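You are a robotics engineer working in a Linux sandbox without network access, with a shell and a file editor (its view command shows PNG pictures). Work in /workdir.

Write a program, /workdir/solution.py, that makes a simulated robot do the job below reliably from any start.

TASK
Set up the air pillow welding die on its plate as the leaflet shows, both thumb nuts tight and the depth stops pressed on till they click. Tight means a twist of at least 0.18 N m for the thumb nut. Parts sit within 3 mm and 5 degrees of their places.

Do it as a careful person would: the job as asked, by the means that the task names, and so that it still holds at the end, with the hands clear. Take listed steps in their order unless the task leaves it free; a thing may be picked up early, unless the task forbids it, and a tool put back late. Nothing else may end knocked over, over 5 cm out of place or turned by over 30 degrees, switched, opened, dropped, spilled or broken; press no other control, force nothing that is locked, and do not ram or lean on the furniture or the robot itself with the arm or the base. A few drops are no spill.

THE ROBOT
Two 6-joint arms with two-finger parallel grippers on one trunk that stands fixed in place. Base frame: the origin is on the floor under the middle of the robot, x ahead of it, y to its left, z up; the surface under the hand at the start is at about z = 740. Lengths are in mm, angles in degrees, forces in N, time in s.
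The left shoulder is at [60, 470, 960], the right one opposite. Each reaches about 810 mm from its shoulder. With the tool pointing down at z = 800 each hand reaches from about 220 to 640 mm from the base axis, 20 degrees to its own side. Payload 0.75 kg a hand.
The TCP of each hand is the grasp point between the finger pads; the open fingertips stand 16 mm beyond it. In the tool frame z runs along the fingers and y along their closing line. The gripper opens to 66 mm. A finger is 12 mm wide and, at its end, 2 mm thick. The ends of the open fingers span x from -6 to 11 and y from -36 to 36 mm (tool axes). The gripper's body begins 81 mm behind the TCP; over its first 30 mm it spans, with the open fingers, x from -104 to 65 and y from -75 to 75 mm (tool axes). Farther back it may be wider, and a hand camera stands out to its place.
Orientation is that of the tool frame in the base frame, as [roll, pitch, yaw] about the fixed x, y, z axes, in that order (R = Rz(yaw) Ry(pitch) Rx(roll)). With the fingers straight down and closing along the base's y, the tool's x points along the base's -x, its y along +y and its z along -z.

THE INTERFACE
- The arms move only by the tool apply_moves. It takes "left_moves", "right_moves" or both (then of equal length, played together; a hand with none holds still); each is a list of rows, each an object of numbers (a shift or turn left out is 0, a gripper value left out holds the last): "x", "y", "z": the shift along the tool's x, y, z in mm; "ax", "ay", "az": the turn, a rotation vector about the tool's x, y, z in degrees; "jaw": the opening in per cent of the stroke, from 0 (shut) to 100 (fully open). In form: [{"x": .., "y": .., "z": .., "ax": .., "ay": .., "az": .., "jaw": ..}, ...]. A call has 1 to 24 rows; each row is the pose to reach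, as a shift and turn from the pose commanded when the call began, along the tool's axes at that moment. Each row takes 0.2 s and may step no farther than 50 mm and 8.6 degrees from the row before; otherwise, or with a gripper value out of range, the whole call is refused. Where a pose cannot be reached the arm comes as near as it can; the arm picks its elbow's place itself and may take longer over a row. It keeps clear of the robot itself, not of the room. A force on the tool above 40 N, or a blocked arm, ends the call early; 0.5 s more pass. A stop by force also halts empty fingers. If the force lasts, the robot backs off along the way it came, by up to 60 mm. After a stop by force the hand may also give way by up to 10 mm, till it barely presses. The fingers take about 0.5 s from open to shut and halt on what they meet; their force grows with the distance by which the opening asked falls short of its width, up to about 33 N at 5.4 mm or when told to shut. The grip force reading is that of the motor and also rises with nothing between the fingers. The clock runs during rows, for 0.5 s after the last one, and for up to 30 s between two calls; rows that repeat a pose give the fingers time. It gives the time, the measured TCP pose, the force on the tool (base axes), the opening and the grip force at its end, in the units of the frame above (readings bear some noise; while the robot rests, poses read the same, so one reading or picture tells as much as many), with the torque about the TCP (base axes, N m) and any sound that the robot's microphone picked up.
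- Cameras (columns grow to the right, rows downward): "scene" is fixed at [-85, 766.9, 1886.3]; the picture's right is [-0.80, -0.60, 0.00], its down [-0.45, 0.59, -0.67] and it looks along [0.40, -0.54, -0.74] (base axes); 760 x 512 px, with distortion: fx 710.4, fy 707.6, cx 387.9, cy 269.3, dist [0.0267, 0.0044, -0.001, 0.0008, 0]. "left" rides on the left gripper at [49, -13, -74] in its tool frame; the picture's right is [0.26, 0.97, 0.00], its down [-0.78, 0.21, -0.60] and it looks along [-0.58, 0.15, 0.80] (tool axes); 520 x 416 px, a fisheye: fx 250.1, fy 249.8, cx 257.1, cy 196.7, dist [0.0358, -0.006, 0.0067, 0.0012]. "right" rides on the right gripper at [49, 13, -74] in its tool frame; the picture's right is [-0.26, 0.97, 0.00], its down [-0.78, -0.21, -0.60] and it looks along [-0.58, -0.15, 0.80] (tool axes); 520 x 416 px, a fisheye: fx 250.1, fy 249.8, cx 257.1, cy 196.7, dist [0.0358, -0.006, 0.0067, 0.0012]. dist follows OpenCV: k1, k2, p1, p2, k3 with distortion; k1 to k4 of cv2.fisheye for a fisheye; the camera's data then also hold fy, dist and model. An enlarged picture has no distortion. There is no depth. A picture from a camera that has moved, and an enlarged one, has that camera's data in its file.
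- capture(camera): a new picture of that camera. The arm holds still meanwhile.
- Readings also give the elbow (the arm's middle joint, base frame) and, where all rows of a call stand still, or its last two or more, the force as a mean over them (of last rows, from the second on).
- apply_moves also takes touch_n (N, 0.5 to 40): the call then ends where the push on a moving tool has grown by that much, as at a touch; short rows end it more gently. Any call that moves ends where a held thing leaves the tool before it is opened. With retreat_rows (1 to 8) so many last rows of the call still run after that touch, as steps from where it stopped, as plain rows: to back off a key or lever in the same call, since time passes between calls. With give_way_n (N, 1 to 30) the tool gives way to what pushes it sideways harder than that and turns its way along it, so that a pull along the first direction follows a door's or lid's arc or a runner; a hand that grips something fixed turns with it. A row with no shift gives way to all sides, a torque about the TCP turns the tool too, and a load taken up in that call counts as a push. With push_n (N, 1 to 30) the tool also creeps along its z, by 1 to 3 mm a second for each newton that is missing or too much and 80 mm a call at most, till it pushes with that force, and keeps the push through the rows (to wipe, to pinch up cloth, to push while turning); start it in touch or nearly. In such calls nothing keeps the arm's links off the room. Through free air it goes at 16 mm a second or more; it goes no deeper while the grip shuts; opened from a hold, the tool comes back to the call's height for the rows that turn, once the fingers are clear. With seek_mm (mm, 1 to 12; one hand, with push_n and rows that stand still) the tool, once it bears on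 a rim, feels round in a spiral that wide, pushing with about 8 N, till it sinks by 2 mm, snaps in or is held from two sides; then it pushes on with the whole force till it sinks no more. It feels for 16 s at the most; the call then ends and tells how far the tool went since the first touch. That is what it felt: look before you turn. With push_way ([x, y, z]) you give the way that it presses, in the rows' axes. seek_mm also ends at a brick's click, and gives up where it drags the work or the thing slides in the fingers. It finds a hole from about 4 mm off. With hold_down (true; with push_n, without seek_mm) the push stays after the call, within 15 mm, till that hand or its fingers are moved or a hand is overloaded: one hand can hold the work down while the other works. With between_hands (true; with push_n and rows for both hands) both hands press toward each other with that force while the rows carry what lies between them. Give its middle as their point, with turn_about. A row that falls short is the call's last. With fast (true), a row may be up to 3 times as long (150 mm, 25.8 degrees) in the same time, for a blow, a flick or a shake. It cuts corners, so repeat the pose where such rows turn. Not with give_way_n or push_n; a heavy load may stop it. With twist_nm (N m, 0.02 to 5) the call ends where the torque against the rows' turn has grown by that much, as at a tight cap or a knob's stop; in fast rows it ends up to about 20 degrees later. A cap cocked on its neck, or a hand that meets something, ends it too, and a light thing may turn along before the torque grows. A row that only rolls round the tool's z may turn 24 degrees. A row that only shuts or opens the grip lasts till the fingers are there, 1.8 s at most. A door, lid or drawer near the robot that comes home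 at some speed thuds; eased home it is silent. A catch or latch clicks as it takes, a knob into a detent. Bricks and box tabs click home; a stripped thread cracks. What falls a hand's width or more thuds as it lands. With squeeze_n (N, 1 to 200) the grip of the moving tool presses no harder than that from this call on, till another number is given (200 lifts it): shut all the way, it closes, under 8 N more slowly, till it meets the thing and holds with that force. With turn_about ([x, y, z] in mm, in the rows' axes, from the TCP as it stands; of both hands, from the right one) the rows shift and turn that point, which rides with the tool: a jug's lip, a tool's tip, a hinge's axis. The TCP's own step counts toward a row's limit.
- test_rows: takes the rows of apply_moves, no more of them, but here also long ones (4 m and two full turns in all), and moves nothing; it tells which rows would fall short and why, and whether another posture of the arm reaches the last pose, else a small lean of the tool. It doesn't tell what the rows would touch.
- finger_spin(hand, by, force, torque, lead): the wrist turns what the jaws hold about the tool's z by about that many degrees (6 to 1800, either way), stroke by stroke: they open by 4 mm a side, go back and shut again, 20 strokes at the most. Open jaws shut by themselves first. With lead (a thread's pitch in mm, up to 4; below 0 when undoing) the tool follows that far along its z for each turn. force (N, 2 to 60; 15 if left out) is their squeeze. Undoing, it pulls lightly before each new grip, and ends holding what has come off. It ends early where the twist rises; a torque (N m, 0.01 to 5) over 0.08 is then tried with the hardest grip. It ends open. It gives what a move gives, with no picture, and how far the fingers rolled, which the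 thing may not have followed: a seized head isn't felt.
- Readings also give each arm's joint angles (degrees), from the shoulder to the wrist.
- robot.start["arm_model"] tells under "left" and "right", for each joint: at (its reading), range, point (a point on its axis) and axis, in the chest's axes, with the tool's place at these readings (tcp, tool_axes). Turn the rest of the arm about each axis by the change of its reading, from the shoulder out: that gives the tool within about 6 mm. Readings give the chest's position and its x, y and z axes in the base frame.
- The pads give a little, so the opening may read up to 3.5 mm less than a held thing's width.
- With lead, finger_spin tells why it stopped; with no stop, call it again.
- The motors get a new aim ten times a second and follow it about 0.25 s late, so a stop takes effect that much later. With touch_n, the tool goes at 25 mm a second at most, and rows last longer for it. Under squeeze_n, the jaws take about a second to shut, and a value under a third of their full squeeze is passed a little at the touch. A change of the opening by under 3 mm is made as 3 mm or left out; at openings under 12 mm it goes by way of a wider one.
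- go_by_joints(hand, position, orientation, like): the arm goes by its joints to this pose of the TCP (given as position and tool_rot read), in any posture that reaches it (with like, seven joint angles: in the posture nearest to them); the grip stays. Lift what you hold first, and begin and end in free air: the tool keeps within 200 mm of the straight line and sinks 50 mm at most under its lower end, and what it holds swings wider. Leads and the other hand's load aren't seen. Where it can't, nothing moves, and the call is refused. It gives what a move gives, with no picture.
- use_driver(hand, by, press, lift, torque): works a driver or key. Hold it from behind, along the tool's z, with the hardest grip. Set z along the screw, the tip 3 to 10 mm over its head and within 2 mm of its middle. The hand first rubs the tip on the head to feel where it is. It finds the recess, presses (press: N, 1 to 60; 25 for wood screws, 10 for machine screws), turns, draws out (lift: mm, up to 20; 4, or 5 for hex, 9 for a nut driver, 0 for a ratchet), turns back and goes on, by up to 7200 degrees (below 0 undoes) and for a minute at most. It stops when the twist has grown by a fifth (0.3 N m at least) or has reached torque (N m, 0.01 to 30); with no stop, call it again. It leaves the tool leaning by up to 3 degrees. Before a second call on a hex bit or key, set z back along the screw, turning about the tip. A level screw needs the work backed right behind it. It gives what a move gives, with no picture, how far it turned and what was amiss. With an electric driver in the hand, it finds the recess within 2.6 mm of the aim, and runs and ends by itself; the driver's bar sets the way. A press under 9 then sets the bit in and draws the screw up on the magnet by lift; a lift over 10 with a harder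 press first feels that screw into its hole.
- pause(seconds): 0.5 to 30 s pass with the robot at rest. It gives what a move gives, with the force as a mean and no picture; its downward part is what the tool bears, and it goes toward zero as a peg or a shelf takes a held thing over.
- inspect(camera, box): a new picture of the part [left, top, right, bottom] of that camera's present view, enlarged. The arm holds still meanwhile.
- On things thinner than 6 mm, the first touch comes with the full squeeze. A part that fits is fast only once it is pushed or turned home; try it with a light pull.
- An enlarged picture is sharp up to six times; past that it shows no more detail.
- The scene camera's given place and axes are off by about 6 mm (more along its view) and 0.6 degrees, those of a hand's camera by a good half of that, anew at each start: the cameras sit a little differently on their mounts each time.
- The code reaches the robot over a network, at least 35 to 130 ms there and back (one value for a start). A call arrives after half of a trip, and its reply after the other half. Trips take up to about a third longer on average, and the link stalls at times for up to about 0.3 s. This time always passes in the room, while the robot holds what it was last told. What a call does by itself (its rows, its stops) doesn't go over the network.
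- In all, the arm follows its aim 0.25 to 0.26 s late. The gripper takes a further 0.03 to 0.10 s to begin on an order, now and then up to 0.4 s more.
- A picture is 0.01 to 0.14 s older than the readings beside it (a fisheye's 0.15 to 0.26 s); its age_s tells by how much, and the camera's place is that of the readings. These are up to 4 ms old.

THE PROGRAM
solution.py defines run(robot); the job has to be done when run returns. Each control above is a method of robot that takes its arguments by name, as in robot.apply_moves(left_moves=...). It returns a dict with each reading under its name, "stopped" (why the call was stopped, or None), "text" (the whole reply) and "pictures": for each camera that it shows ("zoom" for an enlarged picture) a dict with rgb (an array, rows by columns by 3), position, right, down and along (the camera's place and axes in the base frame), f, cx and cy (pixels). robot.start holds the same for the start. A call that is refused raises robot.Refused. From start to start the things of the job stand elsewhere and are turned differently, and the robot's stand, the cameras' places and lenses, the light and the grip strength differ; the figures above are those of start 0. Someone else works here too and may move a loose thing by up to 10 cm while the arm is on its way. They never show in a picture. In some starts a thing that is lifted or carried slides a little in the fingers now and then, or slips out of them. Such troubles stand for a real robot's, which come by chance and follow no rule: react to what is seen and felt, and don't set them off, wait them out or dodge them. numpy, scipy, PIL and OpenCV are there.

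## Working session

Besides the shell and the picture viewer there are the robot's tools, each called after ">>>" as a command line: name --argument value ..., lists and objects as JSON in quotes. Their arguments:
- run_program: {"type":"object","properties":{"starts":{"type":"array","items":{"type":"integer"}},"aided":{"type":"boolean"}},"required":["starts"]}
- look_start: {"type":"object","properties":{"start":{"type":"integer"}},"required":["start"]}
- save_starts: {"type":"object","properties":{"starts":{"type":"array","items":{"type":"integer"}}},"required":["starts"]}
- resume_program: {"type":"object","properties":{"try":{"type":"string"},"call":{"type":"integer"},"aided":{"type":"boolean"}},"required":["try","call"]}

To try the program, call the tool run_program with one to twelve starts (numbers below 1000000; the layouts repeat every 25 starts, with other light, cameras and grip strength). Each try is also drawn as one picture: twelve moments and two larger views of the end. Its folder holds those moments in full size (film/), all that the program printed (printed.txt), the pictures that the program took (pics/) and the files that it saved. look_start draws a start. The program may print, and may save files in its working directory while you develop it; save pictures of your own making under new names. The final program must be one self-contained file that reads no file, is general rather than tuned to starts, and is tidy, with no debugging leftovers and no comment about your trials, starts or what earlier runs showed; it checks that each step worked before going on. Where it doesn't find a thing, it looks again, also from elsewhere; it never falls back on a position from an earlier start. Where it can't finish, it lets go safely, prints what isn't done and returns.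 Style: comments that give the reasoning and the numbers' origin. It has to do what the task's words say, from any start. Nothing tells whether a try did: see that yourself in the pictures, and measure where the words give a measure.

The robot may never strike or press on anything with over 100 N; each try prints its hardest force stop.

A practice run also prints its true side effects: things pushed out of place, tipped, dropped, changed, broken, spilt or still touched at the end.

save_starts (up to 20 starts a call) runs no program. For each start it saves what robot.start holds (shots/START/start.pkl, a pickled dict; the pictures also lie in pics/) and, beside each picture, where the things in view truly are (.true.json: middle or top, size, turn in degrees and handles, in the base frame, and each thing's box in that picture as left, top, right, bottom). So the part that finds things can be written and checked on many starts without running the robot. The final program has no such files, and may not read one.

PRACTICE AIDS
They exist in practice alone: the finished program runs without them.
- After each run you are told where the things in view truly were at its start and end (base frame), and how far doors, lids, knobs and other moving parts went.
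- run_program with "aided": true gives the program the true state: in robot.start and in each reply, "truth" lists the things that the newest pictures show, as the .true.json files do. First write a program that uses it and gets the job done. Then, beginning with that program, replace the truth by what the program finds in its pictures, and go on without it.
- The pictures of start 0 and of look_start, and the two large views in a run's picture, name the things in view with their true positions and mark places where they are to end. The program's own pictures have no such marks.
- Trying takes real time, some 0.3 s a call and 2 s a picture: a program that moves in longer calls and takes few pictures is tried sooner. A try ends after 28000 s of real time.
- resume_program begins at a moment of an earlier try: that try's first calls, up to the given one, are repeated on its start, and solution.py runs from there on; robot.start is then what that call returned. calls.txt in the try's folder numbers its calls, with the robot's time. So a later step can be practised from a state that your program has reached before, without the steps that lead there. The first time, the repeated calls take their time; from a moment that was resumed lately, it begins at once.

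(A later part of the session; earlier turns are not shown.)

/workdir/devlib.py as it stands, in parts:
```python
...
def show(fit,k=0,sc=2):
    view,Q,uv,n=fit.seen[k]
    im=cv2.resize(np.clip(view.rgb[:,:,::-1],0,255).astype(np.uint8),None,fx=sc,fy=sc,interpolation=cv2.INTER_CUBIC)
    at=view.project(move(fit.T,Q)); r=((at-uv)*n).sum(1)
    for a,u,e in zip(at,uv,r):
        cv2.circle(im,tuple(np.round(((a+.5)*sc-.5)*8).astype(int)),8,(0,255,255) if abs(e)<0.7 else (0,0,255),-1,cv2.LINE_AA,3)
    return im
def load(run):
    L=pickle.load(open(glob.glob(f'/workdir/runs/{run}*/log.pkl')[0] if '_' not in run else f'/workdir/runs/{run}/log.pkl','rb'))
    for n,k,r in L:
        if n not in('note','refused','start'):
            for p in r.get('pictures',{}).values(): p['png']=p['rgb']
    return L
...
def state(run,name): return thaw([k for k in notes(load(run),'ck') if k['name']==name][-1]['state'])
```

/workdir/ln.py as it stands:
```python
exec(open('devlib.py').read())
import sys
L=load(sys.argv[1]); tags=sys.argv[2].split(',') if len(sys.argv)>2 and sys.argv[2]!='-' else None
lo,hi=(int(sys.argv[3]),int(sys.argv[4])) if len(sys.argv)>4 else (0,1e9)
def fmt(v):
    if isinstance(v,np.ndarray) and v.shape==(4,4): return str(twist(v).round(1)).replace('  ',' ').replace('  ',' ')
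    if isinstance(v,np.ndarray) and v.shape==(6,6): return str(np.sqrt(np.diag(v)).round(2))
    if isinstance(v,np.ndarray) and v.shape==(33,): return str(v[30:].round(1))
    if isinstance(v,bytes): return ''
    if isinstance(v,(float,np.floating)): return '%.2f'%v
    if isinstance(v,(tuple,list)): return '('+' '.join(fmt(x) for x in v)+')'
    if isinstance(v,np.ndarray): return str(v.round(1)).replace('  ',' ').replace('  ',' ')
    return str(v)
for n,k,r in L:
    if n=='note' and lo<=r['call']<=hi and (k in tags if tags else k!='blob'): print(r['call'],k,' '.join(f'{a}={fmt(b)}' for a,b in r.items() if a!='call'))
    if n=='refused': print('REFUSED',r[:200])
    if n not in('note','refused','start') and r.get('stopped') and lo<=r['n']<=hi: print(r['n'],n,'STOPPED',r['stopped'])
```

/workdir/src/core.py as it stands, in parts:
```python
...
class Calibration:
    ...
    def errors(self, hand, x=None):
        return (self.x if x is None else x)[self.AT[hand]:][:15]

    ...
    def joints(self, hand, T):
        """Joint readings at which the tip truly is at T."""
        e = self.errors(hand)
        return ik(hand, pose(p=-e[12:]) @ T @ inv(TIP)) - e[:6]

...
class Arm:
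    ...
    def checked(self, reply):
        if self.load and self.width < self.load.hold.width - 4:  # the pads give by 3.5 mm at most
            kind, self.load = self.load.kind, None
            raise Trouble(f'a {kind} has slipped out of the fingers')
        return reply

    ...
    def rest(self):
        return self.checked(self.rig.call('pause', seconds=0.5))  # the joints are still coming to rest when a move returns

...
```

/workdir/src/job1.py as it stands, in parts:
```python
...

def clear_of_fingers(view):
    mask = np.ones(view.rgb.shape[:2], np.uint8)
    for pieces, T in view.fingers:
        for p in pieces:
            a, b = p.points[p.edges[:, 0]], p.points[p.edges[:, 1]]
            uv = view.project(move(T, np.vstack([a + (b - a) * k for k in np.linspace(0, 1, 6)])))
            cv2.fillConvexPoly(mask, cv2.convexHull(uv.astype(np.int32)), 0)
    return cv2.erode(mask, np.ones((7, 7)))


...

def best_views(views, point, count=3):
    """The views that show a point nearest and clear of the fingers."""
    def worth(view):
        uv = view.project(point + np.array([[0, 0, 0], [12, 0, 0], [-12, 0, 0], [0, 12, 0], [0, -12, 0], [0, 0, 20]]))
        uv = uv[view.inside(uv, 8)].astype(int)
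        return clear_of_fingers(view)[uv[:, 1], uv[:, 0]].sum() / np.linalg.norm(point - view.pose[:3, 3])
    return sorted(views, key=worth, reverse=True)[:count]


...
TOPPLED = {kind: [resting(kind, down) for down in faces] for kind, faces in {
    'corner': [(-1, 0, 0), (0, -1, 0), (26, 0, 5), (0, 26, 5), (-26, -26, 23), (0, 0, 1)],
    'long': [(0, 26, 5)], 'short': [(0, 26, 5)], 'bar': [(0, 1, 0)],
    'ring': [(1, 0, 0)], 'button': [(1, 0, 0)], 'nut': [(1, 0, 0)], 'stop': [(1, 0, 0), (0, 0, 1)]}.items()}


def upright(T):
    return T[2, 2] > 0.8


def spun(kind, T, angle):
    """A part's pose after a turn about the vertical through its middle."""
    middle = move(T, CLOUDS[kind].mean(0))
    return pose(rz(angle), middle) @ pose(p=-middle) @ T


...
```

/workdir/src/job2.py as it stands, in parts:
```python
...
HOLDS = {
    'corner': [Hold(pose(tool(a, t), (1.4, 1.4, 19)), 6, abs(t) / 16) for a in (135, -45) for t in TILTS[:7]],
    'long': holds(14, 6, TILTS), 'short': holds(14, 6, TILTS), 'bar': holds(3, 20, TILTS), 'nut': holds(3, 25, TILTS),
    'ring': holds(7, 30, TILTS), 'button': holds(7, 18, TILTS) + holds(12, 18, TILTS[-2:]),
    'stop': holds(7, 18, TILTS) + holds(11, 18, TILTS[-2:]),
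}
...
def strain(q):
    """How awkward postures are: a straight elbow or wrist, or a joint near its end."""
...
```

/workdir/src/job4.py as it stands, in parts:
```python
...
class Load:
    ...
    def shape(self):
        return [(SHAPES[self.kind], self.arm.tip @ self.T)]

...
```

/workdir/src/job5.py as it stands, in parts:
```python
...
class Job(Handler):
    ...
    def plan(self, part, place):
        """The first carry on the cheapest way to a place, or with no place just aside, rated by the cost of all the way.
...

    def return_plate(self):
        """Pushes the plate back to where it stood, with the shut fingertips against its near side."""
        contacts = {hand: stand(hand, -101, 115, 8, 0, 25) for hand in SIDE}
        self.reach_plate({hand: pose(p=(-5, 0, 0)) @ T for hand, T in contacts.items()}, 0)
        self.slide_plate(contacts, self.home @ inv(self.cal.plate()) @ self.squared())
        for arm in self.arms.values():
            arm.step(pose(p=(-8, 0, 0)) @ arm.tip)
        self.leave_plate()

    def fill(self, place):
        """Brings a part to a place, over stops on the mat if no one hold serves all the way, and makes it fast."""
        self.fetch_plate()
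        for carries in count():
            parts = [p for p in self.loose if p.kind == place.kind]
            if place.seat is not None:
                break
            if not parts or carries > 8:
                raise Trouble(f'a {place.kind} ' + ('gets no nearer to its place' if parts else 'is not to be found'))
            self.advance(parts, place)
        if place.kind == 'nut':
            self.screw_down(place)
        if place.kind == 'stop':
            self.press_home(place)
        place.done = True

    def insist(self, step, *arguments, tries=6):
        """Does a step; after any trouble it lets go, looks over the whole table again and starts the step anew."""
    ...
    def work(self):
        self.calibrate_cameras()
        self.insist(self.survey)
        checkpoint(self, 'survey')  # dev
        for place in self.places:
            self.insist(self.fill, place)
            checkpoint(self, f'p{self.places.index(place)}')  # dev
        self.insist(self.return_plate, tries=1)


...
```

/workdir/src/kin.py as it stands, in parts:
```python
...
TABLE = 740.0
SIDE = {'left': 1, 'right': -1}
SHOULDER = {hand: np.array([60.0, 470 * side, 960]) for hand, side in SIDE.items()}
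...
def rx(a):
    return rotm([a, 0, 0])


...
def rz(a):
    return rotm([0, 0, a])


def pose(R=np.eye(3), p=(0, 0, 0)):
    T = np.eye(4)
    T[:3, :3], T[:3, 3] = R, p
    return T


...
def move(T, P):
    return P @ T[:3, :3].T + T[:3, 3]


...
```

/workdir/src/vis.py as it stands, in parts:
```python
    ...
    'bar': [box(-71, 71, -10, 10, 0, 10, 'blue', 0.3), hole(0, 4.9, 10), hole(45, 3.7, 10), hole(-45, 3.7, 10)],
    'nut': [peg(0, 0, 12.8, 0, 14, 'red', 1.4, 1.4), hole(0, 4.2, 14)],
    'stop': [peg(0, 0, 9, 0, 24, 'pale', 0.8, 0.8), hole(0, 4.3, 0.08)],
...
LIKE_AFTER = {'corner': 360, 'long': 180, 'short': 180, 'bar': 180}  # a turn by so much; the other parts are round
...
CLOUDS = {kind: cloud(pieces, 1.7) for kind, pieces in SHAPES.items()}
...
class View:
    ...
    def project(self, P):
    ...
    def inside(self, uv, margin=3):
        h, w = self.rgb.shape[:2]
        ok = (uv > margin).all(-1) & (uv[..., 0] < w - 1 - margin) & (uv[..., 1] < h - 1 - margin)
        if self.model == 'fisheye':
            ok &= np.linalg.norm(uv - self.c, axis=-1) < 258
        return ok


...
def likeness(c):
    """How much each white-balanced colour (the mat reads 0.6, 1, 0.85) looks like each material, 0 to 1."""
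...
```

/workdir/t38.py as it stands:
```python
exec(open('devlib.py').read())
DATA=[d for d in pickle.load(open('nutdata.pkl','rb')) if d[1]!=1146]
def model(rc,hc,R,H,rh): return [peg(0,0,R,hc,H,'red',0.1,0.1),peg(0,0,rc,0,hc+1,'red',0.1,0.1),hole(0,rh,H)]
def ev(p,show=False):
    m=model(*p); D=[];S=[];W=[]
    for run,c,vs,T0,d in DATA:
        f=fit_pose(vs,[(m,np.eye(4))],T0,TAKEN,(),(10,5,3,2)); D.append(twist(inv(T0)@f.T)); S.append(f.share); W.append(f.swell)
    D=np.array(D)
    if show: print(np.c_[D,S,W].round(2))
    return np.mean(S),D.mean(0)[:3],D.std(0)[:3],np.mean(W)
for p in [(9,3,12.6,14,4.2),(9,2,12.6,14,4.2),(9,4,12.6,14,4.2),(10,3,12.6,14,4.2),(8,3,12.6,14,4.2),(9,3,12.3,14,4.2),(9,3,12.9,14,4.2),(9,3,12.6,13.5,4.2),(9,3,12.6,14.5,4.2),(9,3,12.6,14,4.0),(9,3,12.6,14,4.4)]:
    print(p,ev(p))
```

```bash
cd /workdir && python - <<'E'
src=open('t38.py').read().split('for p in')[0]; exec(src)
for p in [(9,3,12.3,14,4.4),(9,3,12.3,14,4.6),(9.5,3,12.3,14,4.5),(9,2.7,12.3,14,4.5),(9,3,12.1,14,4.5),(9.5,3,12.4,13.8,4.5),(9.5,3,12.3,14,4.7)]:
    print(p,ev(p))
ev((9.3,3,12.3,14,4.5),True)
E
```

```text
(9, 3, 12.3, 14, 4.4) (np.float64(0.7143051168524885), array([-0.4 , -0.01, -0.22]), array([0.72, 0.33, 0.5 ]), np.float64(-0.06254464592352912))
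(9, 3, 12.3, 14, 4.6) (np.float64(0.6939270879907014), array([-0.45, -0.04, -0.21]), array([0.77, 0.33, 0.46]), np.float64(-0.10681538749093902))
(9.5, 3, 12.3, 14, 4.5) (np.float64(0.6854766781359339), array([-0.2 , -0.01, -0.23]), array([0.67, 0.31, 0.51]), np.float64(-0.12183613624772513))
(9, 2.7, 12.3, 14, 4.5) (np.float64(0.7270796843168692), array([-0.31, -0.02, -0.24]), array([0.7 , 0.33, 0.49]), np.float64(-0.10837220087473645))
(9, 3, 12.1, 14, 4.5) (np.float64(0.6626169072574779), array([-0.51, -0.06, -0.14]), array([0.79, 0.3 , 0.47]), np.float64(-0.04833176127210943))
(9.5, 3, 12.4, 13.8, 4.5) (np.float64(0.6947398176665834), array([-0.21, -0.  , -0.15]), array([0.68, 0.32, 0.48]), np.float64(-0.10087757935345026))
(9.5, 3, 12.3, 14, 4.7) (np.float64(0.6580476780435514), array([-0.24, -0.05, -0.24]), array([0.69, 0.31, 0.48]), np.float64(-0.1574355786309728))
[[ 0.66 -0.3   0.42  0.21  0.31  0.2   0.54  0.05]
 [-0.65 -0.36 -1.07 -0.04  0.4   0.02  0.79 -0.2 ]
 [-1.03  0.2  -0.95 -0.07  0.16 -0.17  0.73 -0.25]
 [ 0.66 -0.77  0.22  0.1   0.25  0.13  0.41 -0.24]
 [ 0.89 -0.08  0.24  0.19  0.23 -0.11  0.55  0.01]
 [-1.24 -0.16 -0.38  0.13  0.26  0.11  0.76 -0.12]
 [ 0.57 -0.26  0.64 -0.05 -0.13  0.04  0.69  0.17]
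 [-1.02 -0.06 -0.54  0.06  0.17 -0.17  0.77 -0.13]
 [-1.07 -0.01 -0.23  0.    0.26 -0.12  0.75 -0.11]
 [-1.11  0.01 -0.76 -0.1   0.19  0.18  0.81 -0.1 ]
 [-0.58  0.44  0.11 -0.01  0.35  0.09  0.74 -0.1 ]
 [-0.64  0.01 -0.01 -0.02  0.42 -0.05  0.76 -0.17]
 [-0.34  0.1  -0.24 -0.12  0.2  -0.08  0.74 -0.09]
 [-0.14  0.47 -0.96 -0.05  0.3   0.06  0.78 -0.23]
 [-0.53 -0.23 -0.06  0.07  0.29  0.19  0.75 -0.12]
 [-1.19 -0.16 -0.5  -0.11  0.03  0.2   0.78 -0.08]
 [ 0.18  0.62  0.39 -0.36  0.28  0.02  0.54  0.03]
 [ 0.61  0.24 -0.07 -0.06  0.32  0.11  0.6  -0.22]]
```

```bash
cd /workdir && sed -i "s/    'nut': \[peg(0, 0, 12.8, 0, 14, 'red', 1.4, 1.4), hole(0, 4.2, 14)\],/    'nut': [peg(0, 0, 12.5, 2.8, 14, 'red', 0.1, 0.1), peg(0, 0, 9.3, 0, 4, 'red', 0.1, 0.1), hole(0, 4.35, 14), hole(0, 4.35, 0.08)],/" src/vis.py && cat > t39.py <<'E'
exec(open('devlib.py').read())
for d in sorted(glob.glob('runs/'+sys.argv[1]+'*')):
    L=load(d.split('/')[1]); last=None; wait=0
    for n,k,r in L:
        if n not in('note','refused','start') and 'left_position' in r: last=r
        if n=='note' and k=='plan': plan=r
        if n=='note' and k=='trouble':
            if r['text'].startswith(('no ','a pose')) or 'not to be found' in r['text'] or 'on its pin' in r['text']: continue
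            print(d[5:],r['call'],r['text'],'| from',plan['T'][:2,3].round(),plan['hand'],'tilt',plan['tilt'],'hand at',last[plan['hand']+'_position']); wait=1
        if wait and n=='note' and k=='close': print('     close',r['colour'],r['at'],r['found'][0],round(r['found'][1],2),None if r['T'] is None else (r['T'][:3,3].round(),r['T'][:3,2].round(2)))
        if n=='note' and k=='plan': wait=0
E
python t39.py 03[12] | cut -c1-200 | awk '!s[substr($0,1,34)]++'
```

```text
Traceback (most recent call last):
  File "/workdir/t39.py", line 9, in <module>
    print(d[5:],r['call'],r['text'],'| from',plan['T'][:2,3].round(),plan['hand'],'tilt',plan['tilt'],'hand at',last[plan['hand']+'_position']); wait=1
                                             ~~~~^^^^^
KeyError: 'T'
```

```bash
cd /workdir && sed -i "s/plan\['T'\]\[:2,3\].round()/plan.get('T',np.eye(4))[:2,3].round()/; s/plan\['tilt'\]/plan.get('tilt')/; s/None if r\['T'\] is None/None if r.get('T') is None/" t39.py; python t39.py 03[12] | cut -c1-200 | awk '!s[substr($0,1,34)]++'
```

```text
031_start1 477 a short has slipped out of the fingers | from [0. 0.] right tilt 32 hand at [608.1, -220.9, 831.6]
     close brass [ 614. -220.  740.] short 0.94 (array([ 613., -220.,  740.]), array([-0., -0.,  1.]))
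031_start1 616 a short has slipped out of the fingers | from [0. 0.] right tilt 0 hand at [429.1, -213.4, 826.8]
     close brass [ 423.97 -192.1   740.  ] short 0.79 (array([ 424., -208.,  749.]), array([-0.06,  0.98, -0.19]))
031_start2 258 a corner is not where it was | from [0. 0.] left tilt 0 hand at [358.5, 226.5, 828.7]
     close brass [410.1  310.24 740.  ] corner 0.85 (array([410., 310., 740.]), array([0., 0., 1.]))
031_start3 1117 an arm was stopped on its way | from [0. 0.] left tilt 16 hand at [206.9, -23.9, 846.6]
031_start3 1183 an arm was stopped on its way | from [0. 0.] left tilt 16 hand at [182.4, -25.3, 846.0]
031_start3 1249 an arm was stopped on its way | from [0. 0.] left tilt 16 hand at [183.0, -25.6, 845.4]
031_start3 1315 an arm was stopped on its way | from [0. 0.] left tilt 16 hand at [182.9, -26.7, 845.3]
031_start3 1381 an arm was stopped on its way | from [0. 0.] left tilt 16 hand at [184.0, -27.3, 845.7]
031_start5 473 a long has slipped out of the fingers | from [0. 0.] left tilt 0 hand at [554.3, 294.5, 833.2]
     close brass [548.23 327.52 740.  ] long 0.95 (array([548., 311., 749.]), array([-0.05,  0.98, -0.19]))
031_start6 801 a button does not go in | from [0. 0.] left tilt 16 hand at [319.1, -5.3, 799.0]
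031_start6 1294 an arm was stopped on its way | from [0. 0.] left tilt -8 hand at [283.1, 480.8, 978.5]
031_start6 1359 an arm was stopped on its way | from [0. 0.] left tilt -8 hand at [192.0, 66.4, 848.5]
031_start6 1424 an arm was stopped on its way | from [0. 0.] left tilt -8 hand at [186.6, 63.7, 848.6]
     close pale [151.  42. 740.] None 0.0 None
     close pale [151. 238. 740.] None 0.0 None
     close pale [ 151. -240.  740.] None 0.0 None
031_start6 1519 an arm was stopped on its way | from [0. 0.] left tilt -8 hand at [186.7, -25.6, 848.8]
     close pale [151. 237. 740.] None 0.0 None
     close pale [ 152. -241.  740.] None 0.0 None
     close pale [152. -47. 740.] None 0.0 None
031_start6 1610 an arm was stopped on its way | from [0. 0.] left tilt -8 hand at [185.4, -6.9, 851.6]
031_start7 1207 a stop lies askew in the fingers | from [0. 0.] left tilt 24 hand at [405.5, 161.4, 804.7]
     close pale [152. -46. 740.] None 0.0 None
     close pale [154.16  39.07 740.  ] None 0.0 None
     close pale [154. 241. 740.] None 0.0 None
     close pale [ 359. -698.  740.] stop 0.2 (array([ 346., -706.,  749.]), array([1.  , 0.02, 0.  ]))
031_start7 1425 a stop does not go in | from [0. 0.] left tilt 16 hand at [407.1, 145.9, 789.5]
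     close pale [154.  38. 740.] None 0.0 None
     close pale [154. 240. 740.] None 0.0 None
     close pale [ 355. -698.  740.] stop 0.2 (array([ 367., -706.,  749.]), array([-1.  , -0.01, -0.  ]))
031_start7 1652 a stop does not go in | from [0. 0.] left tilt 0 hand at [413.9, 148.8, 800.5]
     close pale [155.  39. 740.] None 0.0 None
031_start7 1754 an arm was stopped on its way | from [0. 0.] left tilt 0 hand at [192.8, 259.2, 850.0]
     close pale [154.  36. 740.] None 0.0 None
     close pale [154. 242. 740.] None 0.0 None
     close pale [ 548. -699.  740.] stop 0.22 (array([ 538., -706.,  749.]), array([ 1.  , -0.02, -0.  ]))
031_start7 1963 a stop does not go in | from [0. 0.] left tilt -8 hand at [408.0, 142.2, 790.7]
031_start8 1124 an arm was stopped on its way | from [0. 0.] left tilt 32 hand at [182.5, 47.3, 851.2]
031_start8 1189 an arm was stopped on its way | from [0. 0.] left tilt 32 hand at [184.7, 55.1, 850.4]
031_start8 1254 an arm was stopped on its way | from [0. 0.] left tilt 32 hand at [180.9, 54.7, 850.4]
031_start8 1322 an arm was stopped on its way | from [0. 0.] left tilt 32 hand at [181.7, 46.4, 851.2]
031_start8 1387 an arm was stopped on its way | from [0. 0.] left tilt 32 hand at [182.5, 54.6, 850.5]
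031_start9 1145 an arm was stopped on its way | from [0. 0.] left tilt 8 hand at [279.1, 486.0, 972.9]
031_start9 1213 an arm was stopped on its way | from [0. 0.] left tilt 8 hand at [279.1, 485.6, 973.0]
031_start9 1281 an arm was stopped on its way | from [0. 0.] left tilt 8 hand at [278.8, 485.6, 972.8]
031_start9 1349 an arm was stopped on its way | from [0. 0.] left tilt 8 hand at [279.0, 485.8, 972.7]
031_start9 1417 an arm was stopped on its way | from [0. 0.] left tilt 8 hand at [278.8, 485.8, 972.5]
032_start10 287 the fingers have missed a corner | from [457. 349.] left tilt 0 hand at [449.3, 346.0, 777.0]
     close brass [388.82 360.06 740.  ] corner 0.89 (array([388., 361., 740.]), array([-0.,  0.,  1.]))
032_start10 1072 a nut does not go in | from [ 690. -160.] right tilt 38 hand at [361.2, -61.9, 795.2]
032_start11 800 a bar has slipped out of the fingers | from [ 453. -263.] right tilt 0 hand at [398.1, -116.8, 825.4]
     close blue [ 411.28 -158.31  758.  ] bar 0.66 (array([ 412., -159.,  759.]), array([ 0.  , -0.03,  1.  ]))
032_start2 299 a corner is not where it was | from [574. 344.] left tilt 0 hand at [582.0, 343.7, 829.8]
     close brass [643.13 337.21 740.  ] corner 0.88 (array([641., 338., 740.]), array([-0.,  0.,  1.]))
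032_start2 1535 the plate has not followed the hands | from [ 617. -362.] right tilt 0 hand at [188.3, 9.3, 901.8]
032_start4 281 a corner is not where it was | from [476. 362.] left tilt 0 hand at [487.4, 351.9, 831.2]
     close brass [538.46 434.69 740.  ] corner 0.73 (array([537., 433., 740.]), array([0., 0., 1.]))
032_start6 709 a button has slipped out of the fingers | from [633. 225.] left tilt 16 hand at [630.2, 227.2, 820.2]
     close brass [647. 265. 740.] button 0.99 (array([641., 278., 749.]), array([ 0.14, -0.99,  0.  ]))
032_start6 788 a button has slipped out of the fingers | from [641. 278.] left tilt 50 hand at [638.6, 279.8, 810.4]
     close brass [616. 322. 740.] button 0.98 (array([609., 334., 749.]), array([ 0.32, -0.95, -0.  ]))
032_start7 491 a short has slipped out of the fingers | from [ 400. -226.] right tilt -32 hand at [408.6, -233.3, 820.9]
     close brass [ 398.38 -225.07  740.  ] short 0.96 (array([ 397., -225.,  741.]), array([-0., -0.,  1.]))
032_start7 902 a nut does not sit in its place | from [ 623. -282.] right tilt 8 hand at [280.6, -483.1, 973.3]
     close red [323.  23. 758.] nut 0.81 (array([323.,  20., 755.]), array([-0.  , -0.01,  1.  ]))
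032_start7 1171 a nut does not sit in its place | from [323.  20.] right tilt 0 hand at [361.7, -54.9, 858.9]
```

```bash
cd /workdir && python ln.py 032_start4 plan,shut,load,lower,seat,trouble,close,spot 985 1180 | grep -v "REFUSED\|kind=stop" | cut -c1-170; echo; python ln.py 032_start10 plan,grasp,shut,load,lined,lower,seat,trouble,close 1018 1180 | grep -v "REFUSED\|kind=stop" | cut -c1-150
```

```text
1001 seat kind=nut error=[ 0.6 0. -0.3 -0.5 -0.8 0. ] share=0.68 count=148
1001 trouble text=no nut can be got at
1062 spot kind=nut T0=[ 765.9 -265.2 740.1 0.  0. 175.7] T=[ 766. -264.9 740.2 0.  0. 176.1] share=1.00 count=54
1062 trouble text=no nut can be got at
1122 spot kind=nut T0=[ 766. -264.9 740.2 0.  0. 176.1] T=[ 765. -264.9 740.2 0.  0. 174.6] share=1.00 count=53
1122 plan kind=nut cost=20.61 hand=right tilt=53 skew=15 T=[ 765. -264.9 740.2 0.  0. 174.6] end=[ 480. -380. 740. 0. 0. 140.]
1125 spot kind=nut T0=[ 765. -264.9 740.2 -0.  0. 14.6] T=[ 768.5 -263.4 740.3 -0.  0. 14.9] share=0.74 count=37
1134 shut width=24.60 held=[ 6.  0.  3.2 0.5 -126.8 0.2] tip=[ 769.6 -262.5 747.4 -33.7 123.2 16.2]
1136 load kind=nut d=[ 1.6 -0.5 0.3 0.2 0.7 0.1] share=0.32 count=62 cov=[1.13 0.3  0.22 0.69 0.72 2.98] width=24.60
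1147 plan kind=nut cost=0.55 hand=right tilt=-8 skew=0 T=[ 479.7 -380.5 740.  0.  0. 140. ] end=[360. -56.5 768. 0. 0. 40.5]
1150 spot kind=nut T0=[ 479.7 -380.5 740.  0.  0. -10. ] T=[ 484.9 -385.1 740. -0. -0. -10.4] share=0.98 count=44
1157 shut width=24.60 held=[ 0.2 0. 3.1 -0.3 172.1 0.1] tip=[ 485.1 -385.2 743. -15.1 -171.4 -1.3]
1159 load kind=nut d=[ 1.1 -0.1 0.1 0. -0.2 -0.1] share=0.56 count=149 cov=[0.25 0.17 0.51 0.66 0.66 2.66] width=24.60
1167 load kind=nut d=[ 0.2 -0.1 0.2 0.4 -0.6 -0. ] share=0.43 count=117 cov=[0.31 0.22 0.84 0.93 1.23 1.46] width=24.60
1172 lower kind=nut p=[ 0.7 0.6 6.3 0.1 -0.1 0.1] high=-0.67 force=(-7.80 -9.50 4.30)
1180 seat kind=nut error=[ 0.4 -0.1 -0.6 -0.8 -1.5 -0. ] share=0.72 count=161

1028 grasp miss=(0.74 0.07) T=[ 692.1 -160.5 740.2 -0.  0. 23.9] tip=[ 692.9 -160.6 745.8 -28.7 139.5 10.4]
1029 shut width=23.80 held=[ 4.  0.  4. -0.7 -141.9 -0.3] tip=[ 692.9 -160.5 745.9 -28.9 139.5 10.6]
1031 load kind=nut d=[ 2.1 -0.5 0.7 0.1 0. -0.1] share=0.72 count=128 cov=[0.86 0.22 0.39 0.66 0.65 2.9 ] width=23.80
1040 load kind=nut d=[ 0.1 -0. -0. 0. -0.3 -0. ] share=0.68 count=125 cov=[0.48 0.19 0.23 0.82 0.91 1.49] width=23.80
1040 lined d=[-0.1 0.4 2.2 0.2 -0.3 -0. ]
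1041 lower kind=nut p=[ 0.3 -0.4 10.4 0.5 -0.1 -0.2] high=3.44 force=(-10.50 -11.70 8.90)
1046 load kind=nut d=[ 0.1 0. 0.1 0.1 -0.3 -0. ] share=0.68 count=125 cov=[0.48 0.2  0.23 0.84 0.94 1.49] width=23.80
1052 lined d=[ 0.1 -0.5 0.9 0.1 -0.2 0. ]
1053 lower kind=nut p=[-0.8 -1.1 10.6 0.2 -0.1 -0.1] high=3.61 force=(-9.90 -11.50 7.20)
1058 load kind=nut d=[ 0.1 0. -0. -0.1 -0.3 0. ] share=0.68 count=127 cov=[0.48 0.19 0.23 0.82 0.91 1.48] width=23.80
1060 lined d=[-0.1 -0.7 0.4 -0.4 0. -0. ]
1061 lower kind=nut p=[ 0.4 -1. 10.1 -0. 0.2 -0.1] high=3.14 force=(-10.50 -10.90 7.30)
1066 load kind=nut d=[ 0.1 -0. -0. 0. -0.3 -0. ] share=0.68 count=126 cov=[0.48 0.19 0.23 0.82 0.92 1.49] width=23.80
1070 lined d=[ 0.2 0.7 -0.7 0. -0. 0.2]
1071 lower kind=nut p=[-0. -0.9 10.1 0.5 0.1 -0.2] high=3.11 force=(-9.80 -10.60 8.10)
1072 trouble text=a nut does not go in
1144 plan kind=nut cost=4.93 hand=left tilt=32 skew=0 T=[554.8 17.8 740.8 -0. -0. 54.3] end=[358.7 -55.1 768. 0. 0. 0.6]
1153 grasp miss=(0.57 0.19) T=[555.2 17.9 740.8 -0. -0. -34.9] tip=[555.7 18.2 746.1 44.8 142. -13. ]
1154 shut width=24.20 held=[ 3.  0.  4.4 -0.2 -147.9 0.1] tip=[556.5 17.6 746.7 44.5 141.8 -13.1]
1156 load kind=nut d=[ 0.7 0.2 -0.6 -0.2 0.5 -0. ] share=0.68 count=151 cov=[0.68 0.16 0.42 0.62 0.65 2.76] width=24.20
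1164 load kind=nut d=[ 0.3 -0. -0.3 -0.2 1.8 0. ] share=0.53 count=115 cov=[0.46 0.16 0.28 0.79 1.09 1.48] width=24.20
1164 lined d=[-0.1 0.7 1.1 -0.2 1.9 0.5]
1165 lower kind=nut p=[ 0.6 0.3 7.6 -0.5 0. -0. ] high=0.61 force=(-5.30 12.90 3.90)
1173 seat kind=nut error=[ 0.4 0. 0.3 -0.6 -1.1 0. ] share=0.65 count=124
1178 seat kind=nut error=[-1.2 -0.3 -0.5 -0.5 0.6 -0.1] share=0.69 count=158
```

```bash
cd /workdir && cat > t40.py <<'E'
exec(open('devlib.py').read())
L=load('032_start4'); print([ (j['range']) for j in L[0][2]['arm_model']['left']['joints']] if 'joints' in L[0][2]['arm_model']['left'] else L[0][2]['arm_model']['left'])
for d in sorted(glob.glob('runs/032_*')):
    run=d.split('/')[1]; L=load(run); job=state(run,'p9')
    mx=max(max(r[h+'_joint angles'][1] for h in SIDE) for n,k,r in L if n not in('note','refused') and 'left_position' in r)
    far=sorted((round(min(np.linalg.norm(p.T[:2,3]-s[:2]) for s in SHOULDER.values())),p.kind) for p in state(run,'survey').loose)[-3:]
    lim={}
    for h in SIDE:
        a=-15*SIDE[h]
        for r in np.arange(700,770,1.):
            T=pose(rz(a),np.r_[SHOULDER[h][:2]+r*rz(a)[:2,0],TABLE])@HOLDS['nut'][-1].T
            if strain(job.cal.joints(h,T))==np.inf: break
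        lim[h]=r,job.cal.errors(h)[[1,2,4]].round(1).tolist()
    print(run,mx,far,lim)
E
python t40.py
```

```text
{'at': [40.7, 9.21, 0.01, 94.54, -0.05, 77.4, 40.39], 'range': [[-175.0, 175.0], [-104.0, 70.0], [0.0, 0.0], [2.0, 178.0], [-175.0, 175.0], [-105.0, 126.0], [-175.0, 175.0]], 'point': [[60.0, 470.0, -48.0], [60.0, 470.0, 0.0], [60.0, 470.0, 0.0], [141.0, 400.4, 286.6], [288.2, 273.7, 239.1], [361.9, 210.4, 215.3], [360.4, 211.8, 110.6]], 'axis': [[0.0, 0.0, -1.0], [0.6521, 0.7582, 0.0], [0.0, 0.0, 0.0], [0.6521, 0.7582, 0.0], [-0.7364, 0.6334, 0.2377], [0.6522, 0.758, 0.0008], [0.0147, -0.0137, 0.9998]], 'slides': [False, False, False, False, False, False, False], 'tcp': [359.0, 213.1, 15.6], 'tool_axes': [[-0.9999, 0.0048, 0.014], [0.0049, 0.9999, 0.0137], [-0.0139, 0.0137, -0.9998]]}
032_start0 66.1 [(660, 'nut'), (713, 'nut'), (732, 'button')] {'left': (np.float64(700.0), [0.2, -0.3, -1.1]), 'right': (np.float64(700.0), [0.2, -0.1, 1.3])}
032_start10 67.4 [(703, 'nut'), (714, 'button'), (736, 'button')] {'left': (np.float64(700.0), [0.3, -0.6, -1.3]), 'right': (np.float64(700.0), [-0.1, -0.3, 0.5])}
032_start11 67.2 [(672, 'nut'), (732, 'nut'), (736, 'button')] {'left': (np.float64(700.0), [-0.2, 0.2, -1.7]), 'right': (np.float64(700.0), [0.3, -0.5, -1.3])}
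032_start2 69.4 [(667, 'nut'), (680, 'button'), (737, 'short')] {'left': (np.float64(700.0), [0.0, 0.3, 0.7]), 'right': (np.float64(700.0), [0.2, -0.2, -1.2])}
032_start3 70.0 [(653, 'stop'), (700, 'nut'), (715, 'button')] {'left': (np.float64(700.0), [0.1, 0.0, 0.7]), 'right': (np.float64(700.0), [-0.2, 0.2, 1.1])}
032_start4 70.4 [(710, 'button'), (722, 'short'), (734, 'nut')] {'left': (np.float64(700.0), [0.1, 0.5, 1.0]), 'right': (np.float64(700.0), [-0.1, 0.0, -1.9])}
032_start6 64.7 [(667, 'stop'), (700, 'nut'), (709, 'nut')] {'left': (np.float64(700.0), [0.0, -0.2, 0.3]), 'right': (np.float64(700.0), [0.1, 0.1, -0.6])}
032_start7 65.1 [(637, 'button'), (656, 'stop'), (695, 'nut')] {'left': (np.float64(700.0), [-0.0, 0.2, -0.5]), 'right': (np.float64(700.0), [0.3, -0.7, 0.1])}
```

```bash
cd /workdir && cp -r src src_bak_ctx6 && python - <<'E'
import re
def sub(f,a,b,n=1):
    s=open('src/'+f).read(); assert s.count(a)>=1,(f,a); assert n==0 or s.count(a)==n,(f,a,s.count(a)); open('src/'+f,'w').write(s.replace(a,b))
def cut(f,a,b,new=''):
    s=open('src/'+f).read(); i=s.index(a); j=s.index(b,i) if b else len(s); open('src/'+f,'w').write(s[:i]+new+s[j:])
# --- no return of the plate
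cut('job5.py','    def return_plate','    def fill')
sub('job5.py',"        self.insist(self.return_plate, tries=1)\n","")
# --- slip criterion
sub('core.py',"if self.load and self.width < self.load.hold.width - 4:  # the pads give by 3.5 mm at most","if self.load and self.width < 2.5:  # the thinnest part, a rule's blade, reads 5.6 mm")
# --- job1: masks, evidence, free search
cut('job1.py','def clear_of_fingers','def best_views','''def clear_of(view, bodies=()):
    """The pixels in which neither the fingers nor any of the bodies show."""
    mask = np.ones(view.rgb.shape[:2], np.uint8)
    for pieces, T in view.fingers + list(bodies):
        for p in pieces:
            a, b = p.points[p.edges[:, 0]], p.points[p.edges[:, 1]]
            points = move(T, np.vstack([a + (b - a) * k for k in np.linspace(0, 1, 6)]))
            uv = view.project(points[(points - view.pose[:3, 3]) @ view.pose[:3, 2] > 0])
            if len(uv):
                cv2.fillConvexPoly(mask, cv2.convexHull(uv.astype(np.int32)), 0)
    return cv2.erode(mask, np.ones((7, 7)))


def votes(views, P, ignored=()):
    """For each material, in how many views each of the points P shows it, apart from the bodies to be ignored."""
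    total = {}
    for view in views:
        uv = view.project(P).astype(np.float32)
        sample = lambda image: cv2.remap(image.astype(np.float32), uv[..., 0], uv[..., 1], cv2.INTER_LINEAR)
        weight = view.inside(uv) * sample(clear_of(view, ignored)) * (np.linalg.norm(P - view.pose[:3, 3], axis=-1) < 480)
        like = likeness(view.rgb * view.gain)
        like['green'] *= view.rgb[..., 1] * view.gain[1] > 0.45  # the robot's black parts mirror the mat dimly
        for name, image in like.items():
            total[name] = total.get(name, 0) + weight * sample(image)
    return total


''')
sub('job1.py','clear_of_fingers(view)','clear_of(view)')
sub('job1.py',"'nut': [(1, 0, 0)], 'stop'","'nut': [(1, 0, 0), (0, 0, 1)], 'stop'")
sub('job1.py','''def spun(kind''','''def at_rest(kind, T):
    """Whether a part lies on the mat alone, leaning on nothing."""
    rests = [np.eye(4)] + TOPPLED[kind]
    ups = np.array([turn[:3, :3] @ rest[2, :3] for rest in rests for turn in symmetries(kind)])
    return (ups @ T[2, :3]).max() > np.cos(np.radians(6)) and abs(move(T, CLOUDS[kind])[:, 2].min() - TABLE) < 3


def spun(kind''')
sub('job1.py','''def upright(T):''','''def symmetries(kind, step=10):
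    """The turns after which a part looks as before. A bar and the two tubes are the same upside down."""
    ends = [np.eye(4)] + [pose(rx(180), (0, 0, CLOUDS[kind][:, 2].max()))] * (kind in ('bar', 'ring', 'button'))
    return [end @ pose(rz(a)) for end in ends for a in range(0, 360, LIKE_AFTER.get(kind, step))]


def upright(T):''')
E
grep -n "like_turns" src/*.py
```

```text
src/job2.py:66:def like_turns(kind, T):
src/job2.py:161:        tips = poses[:, None] @ (like_turns(self.kind, poses[0]) @ hold.T)
src/job2.py:175:        for effort, turn in sorted(zip(efforts, like_turns(self.kind, poses[0])), key=lambda pair: pair[0]):
```

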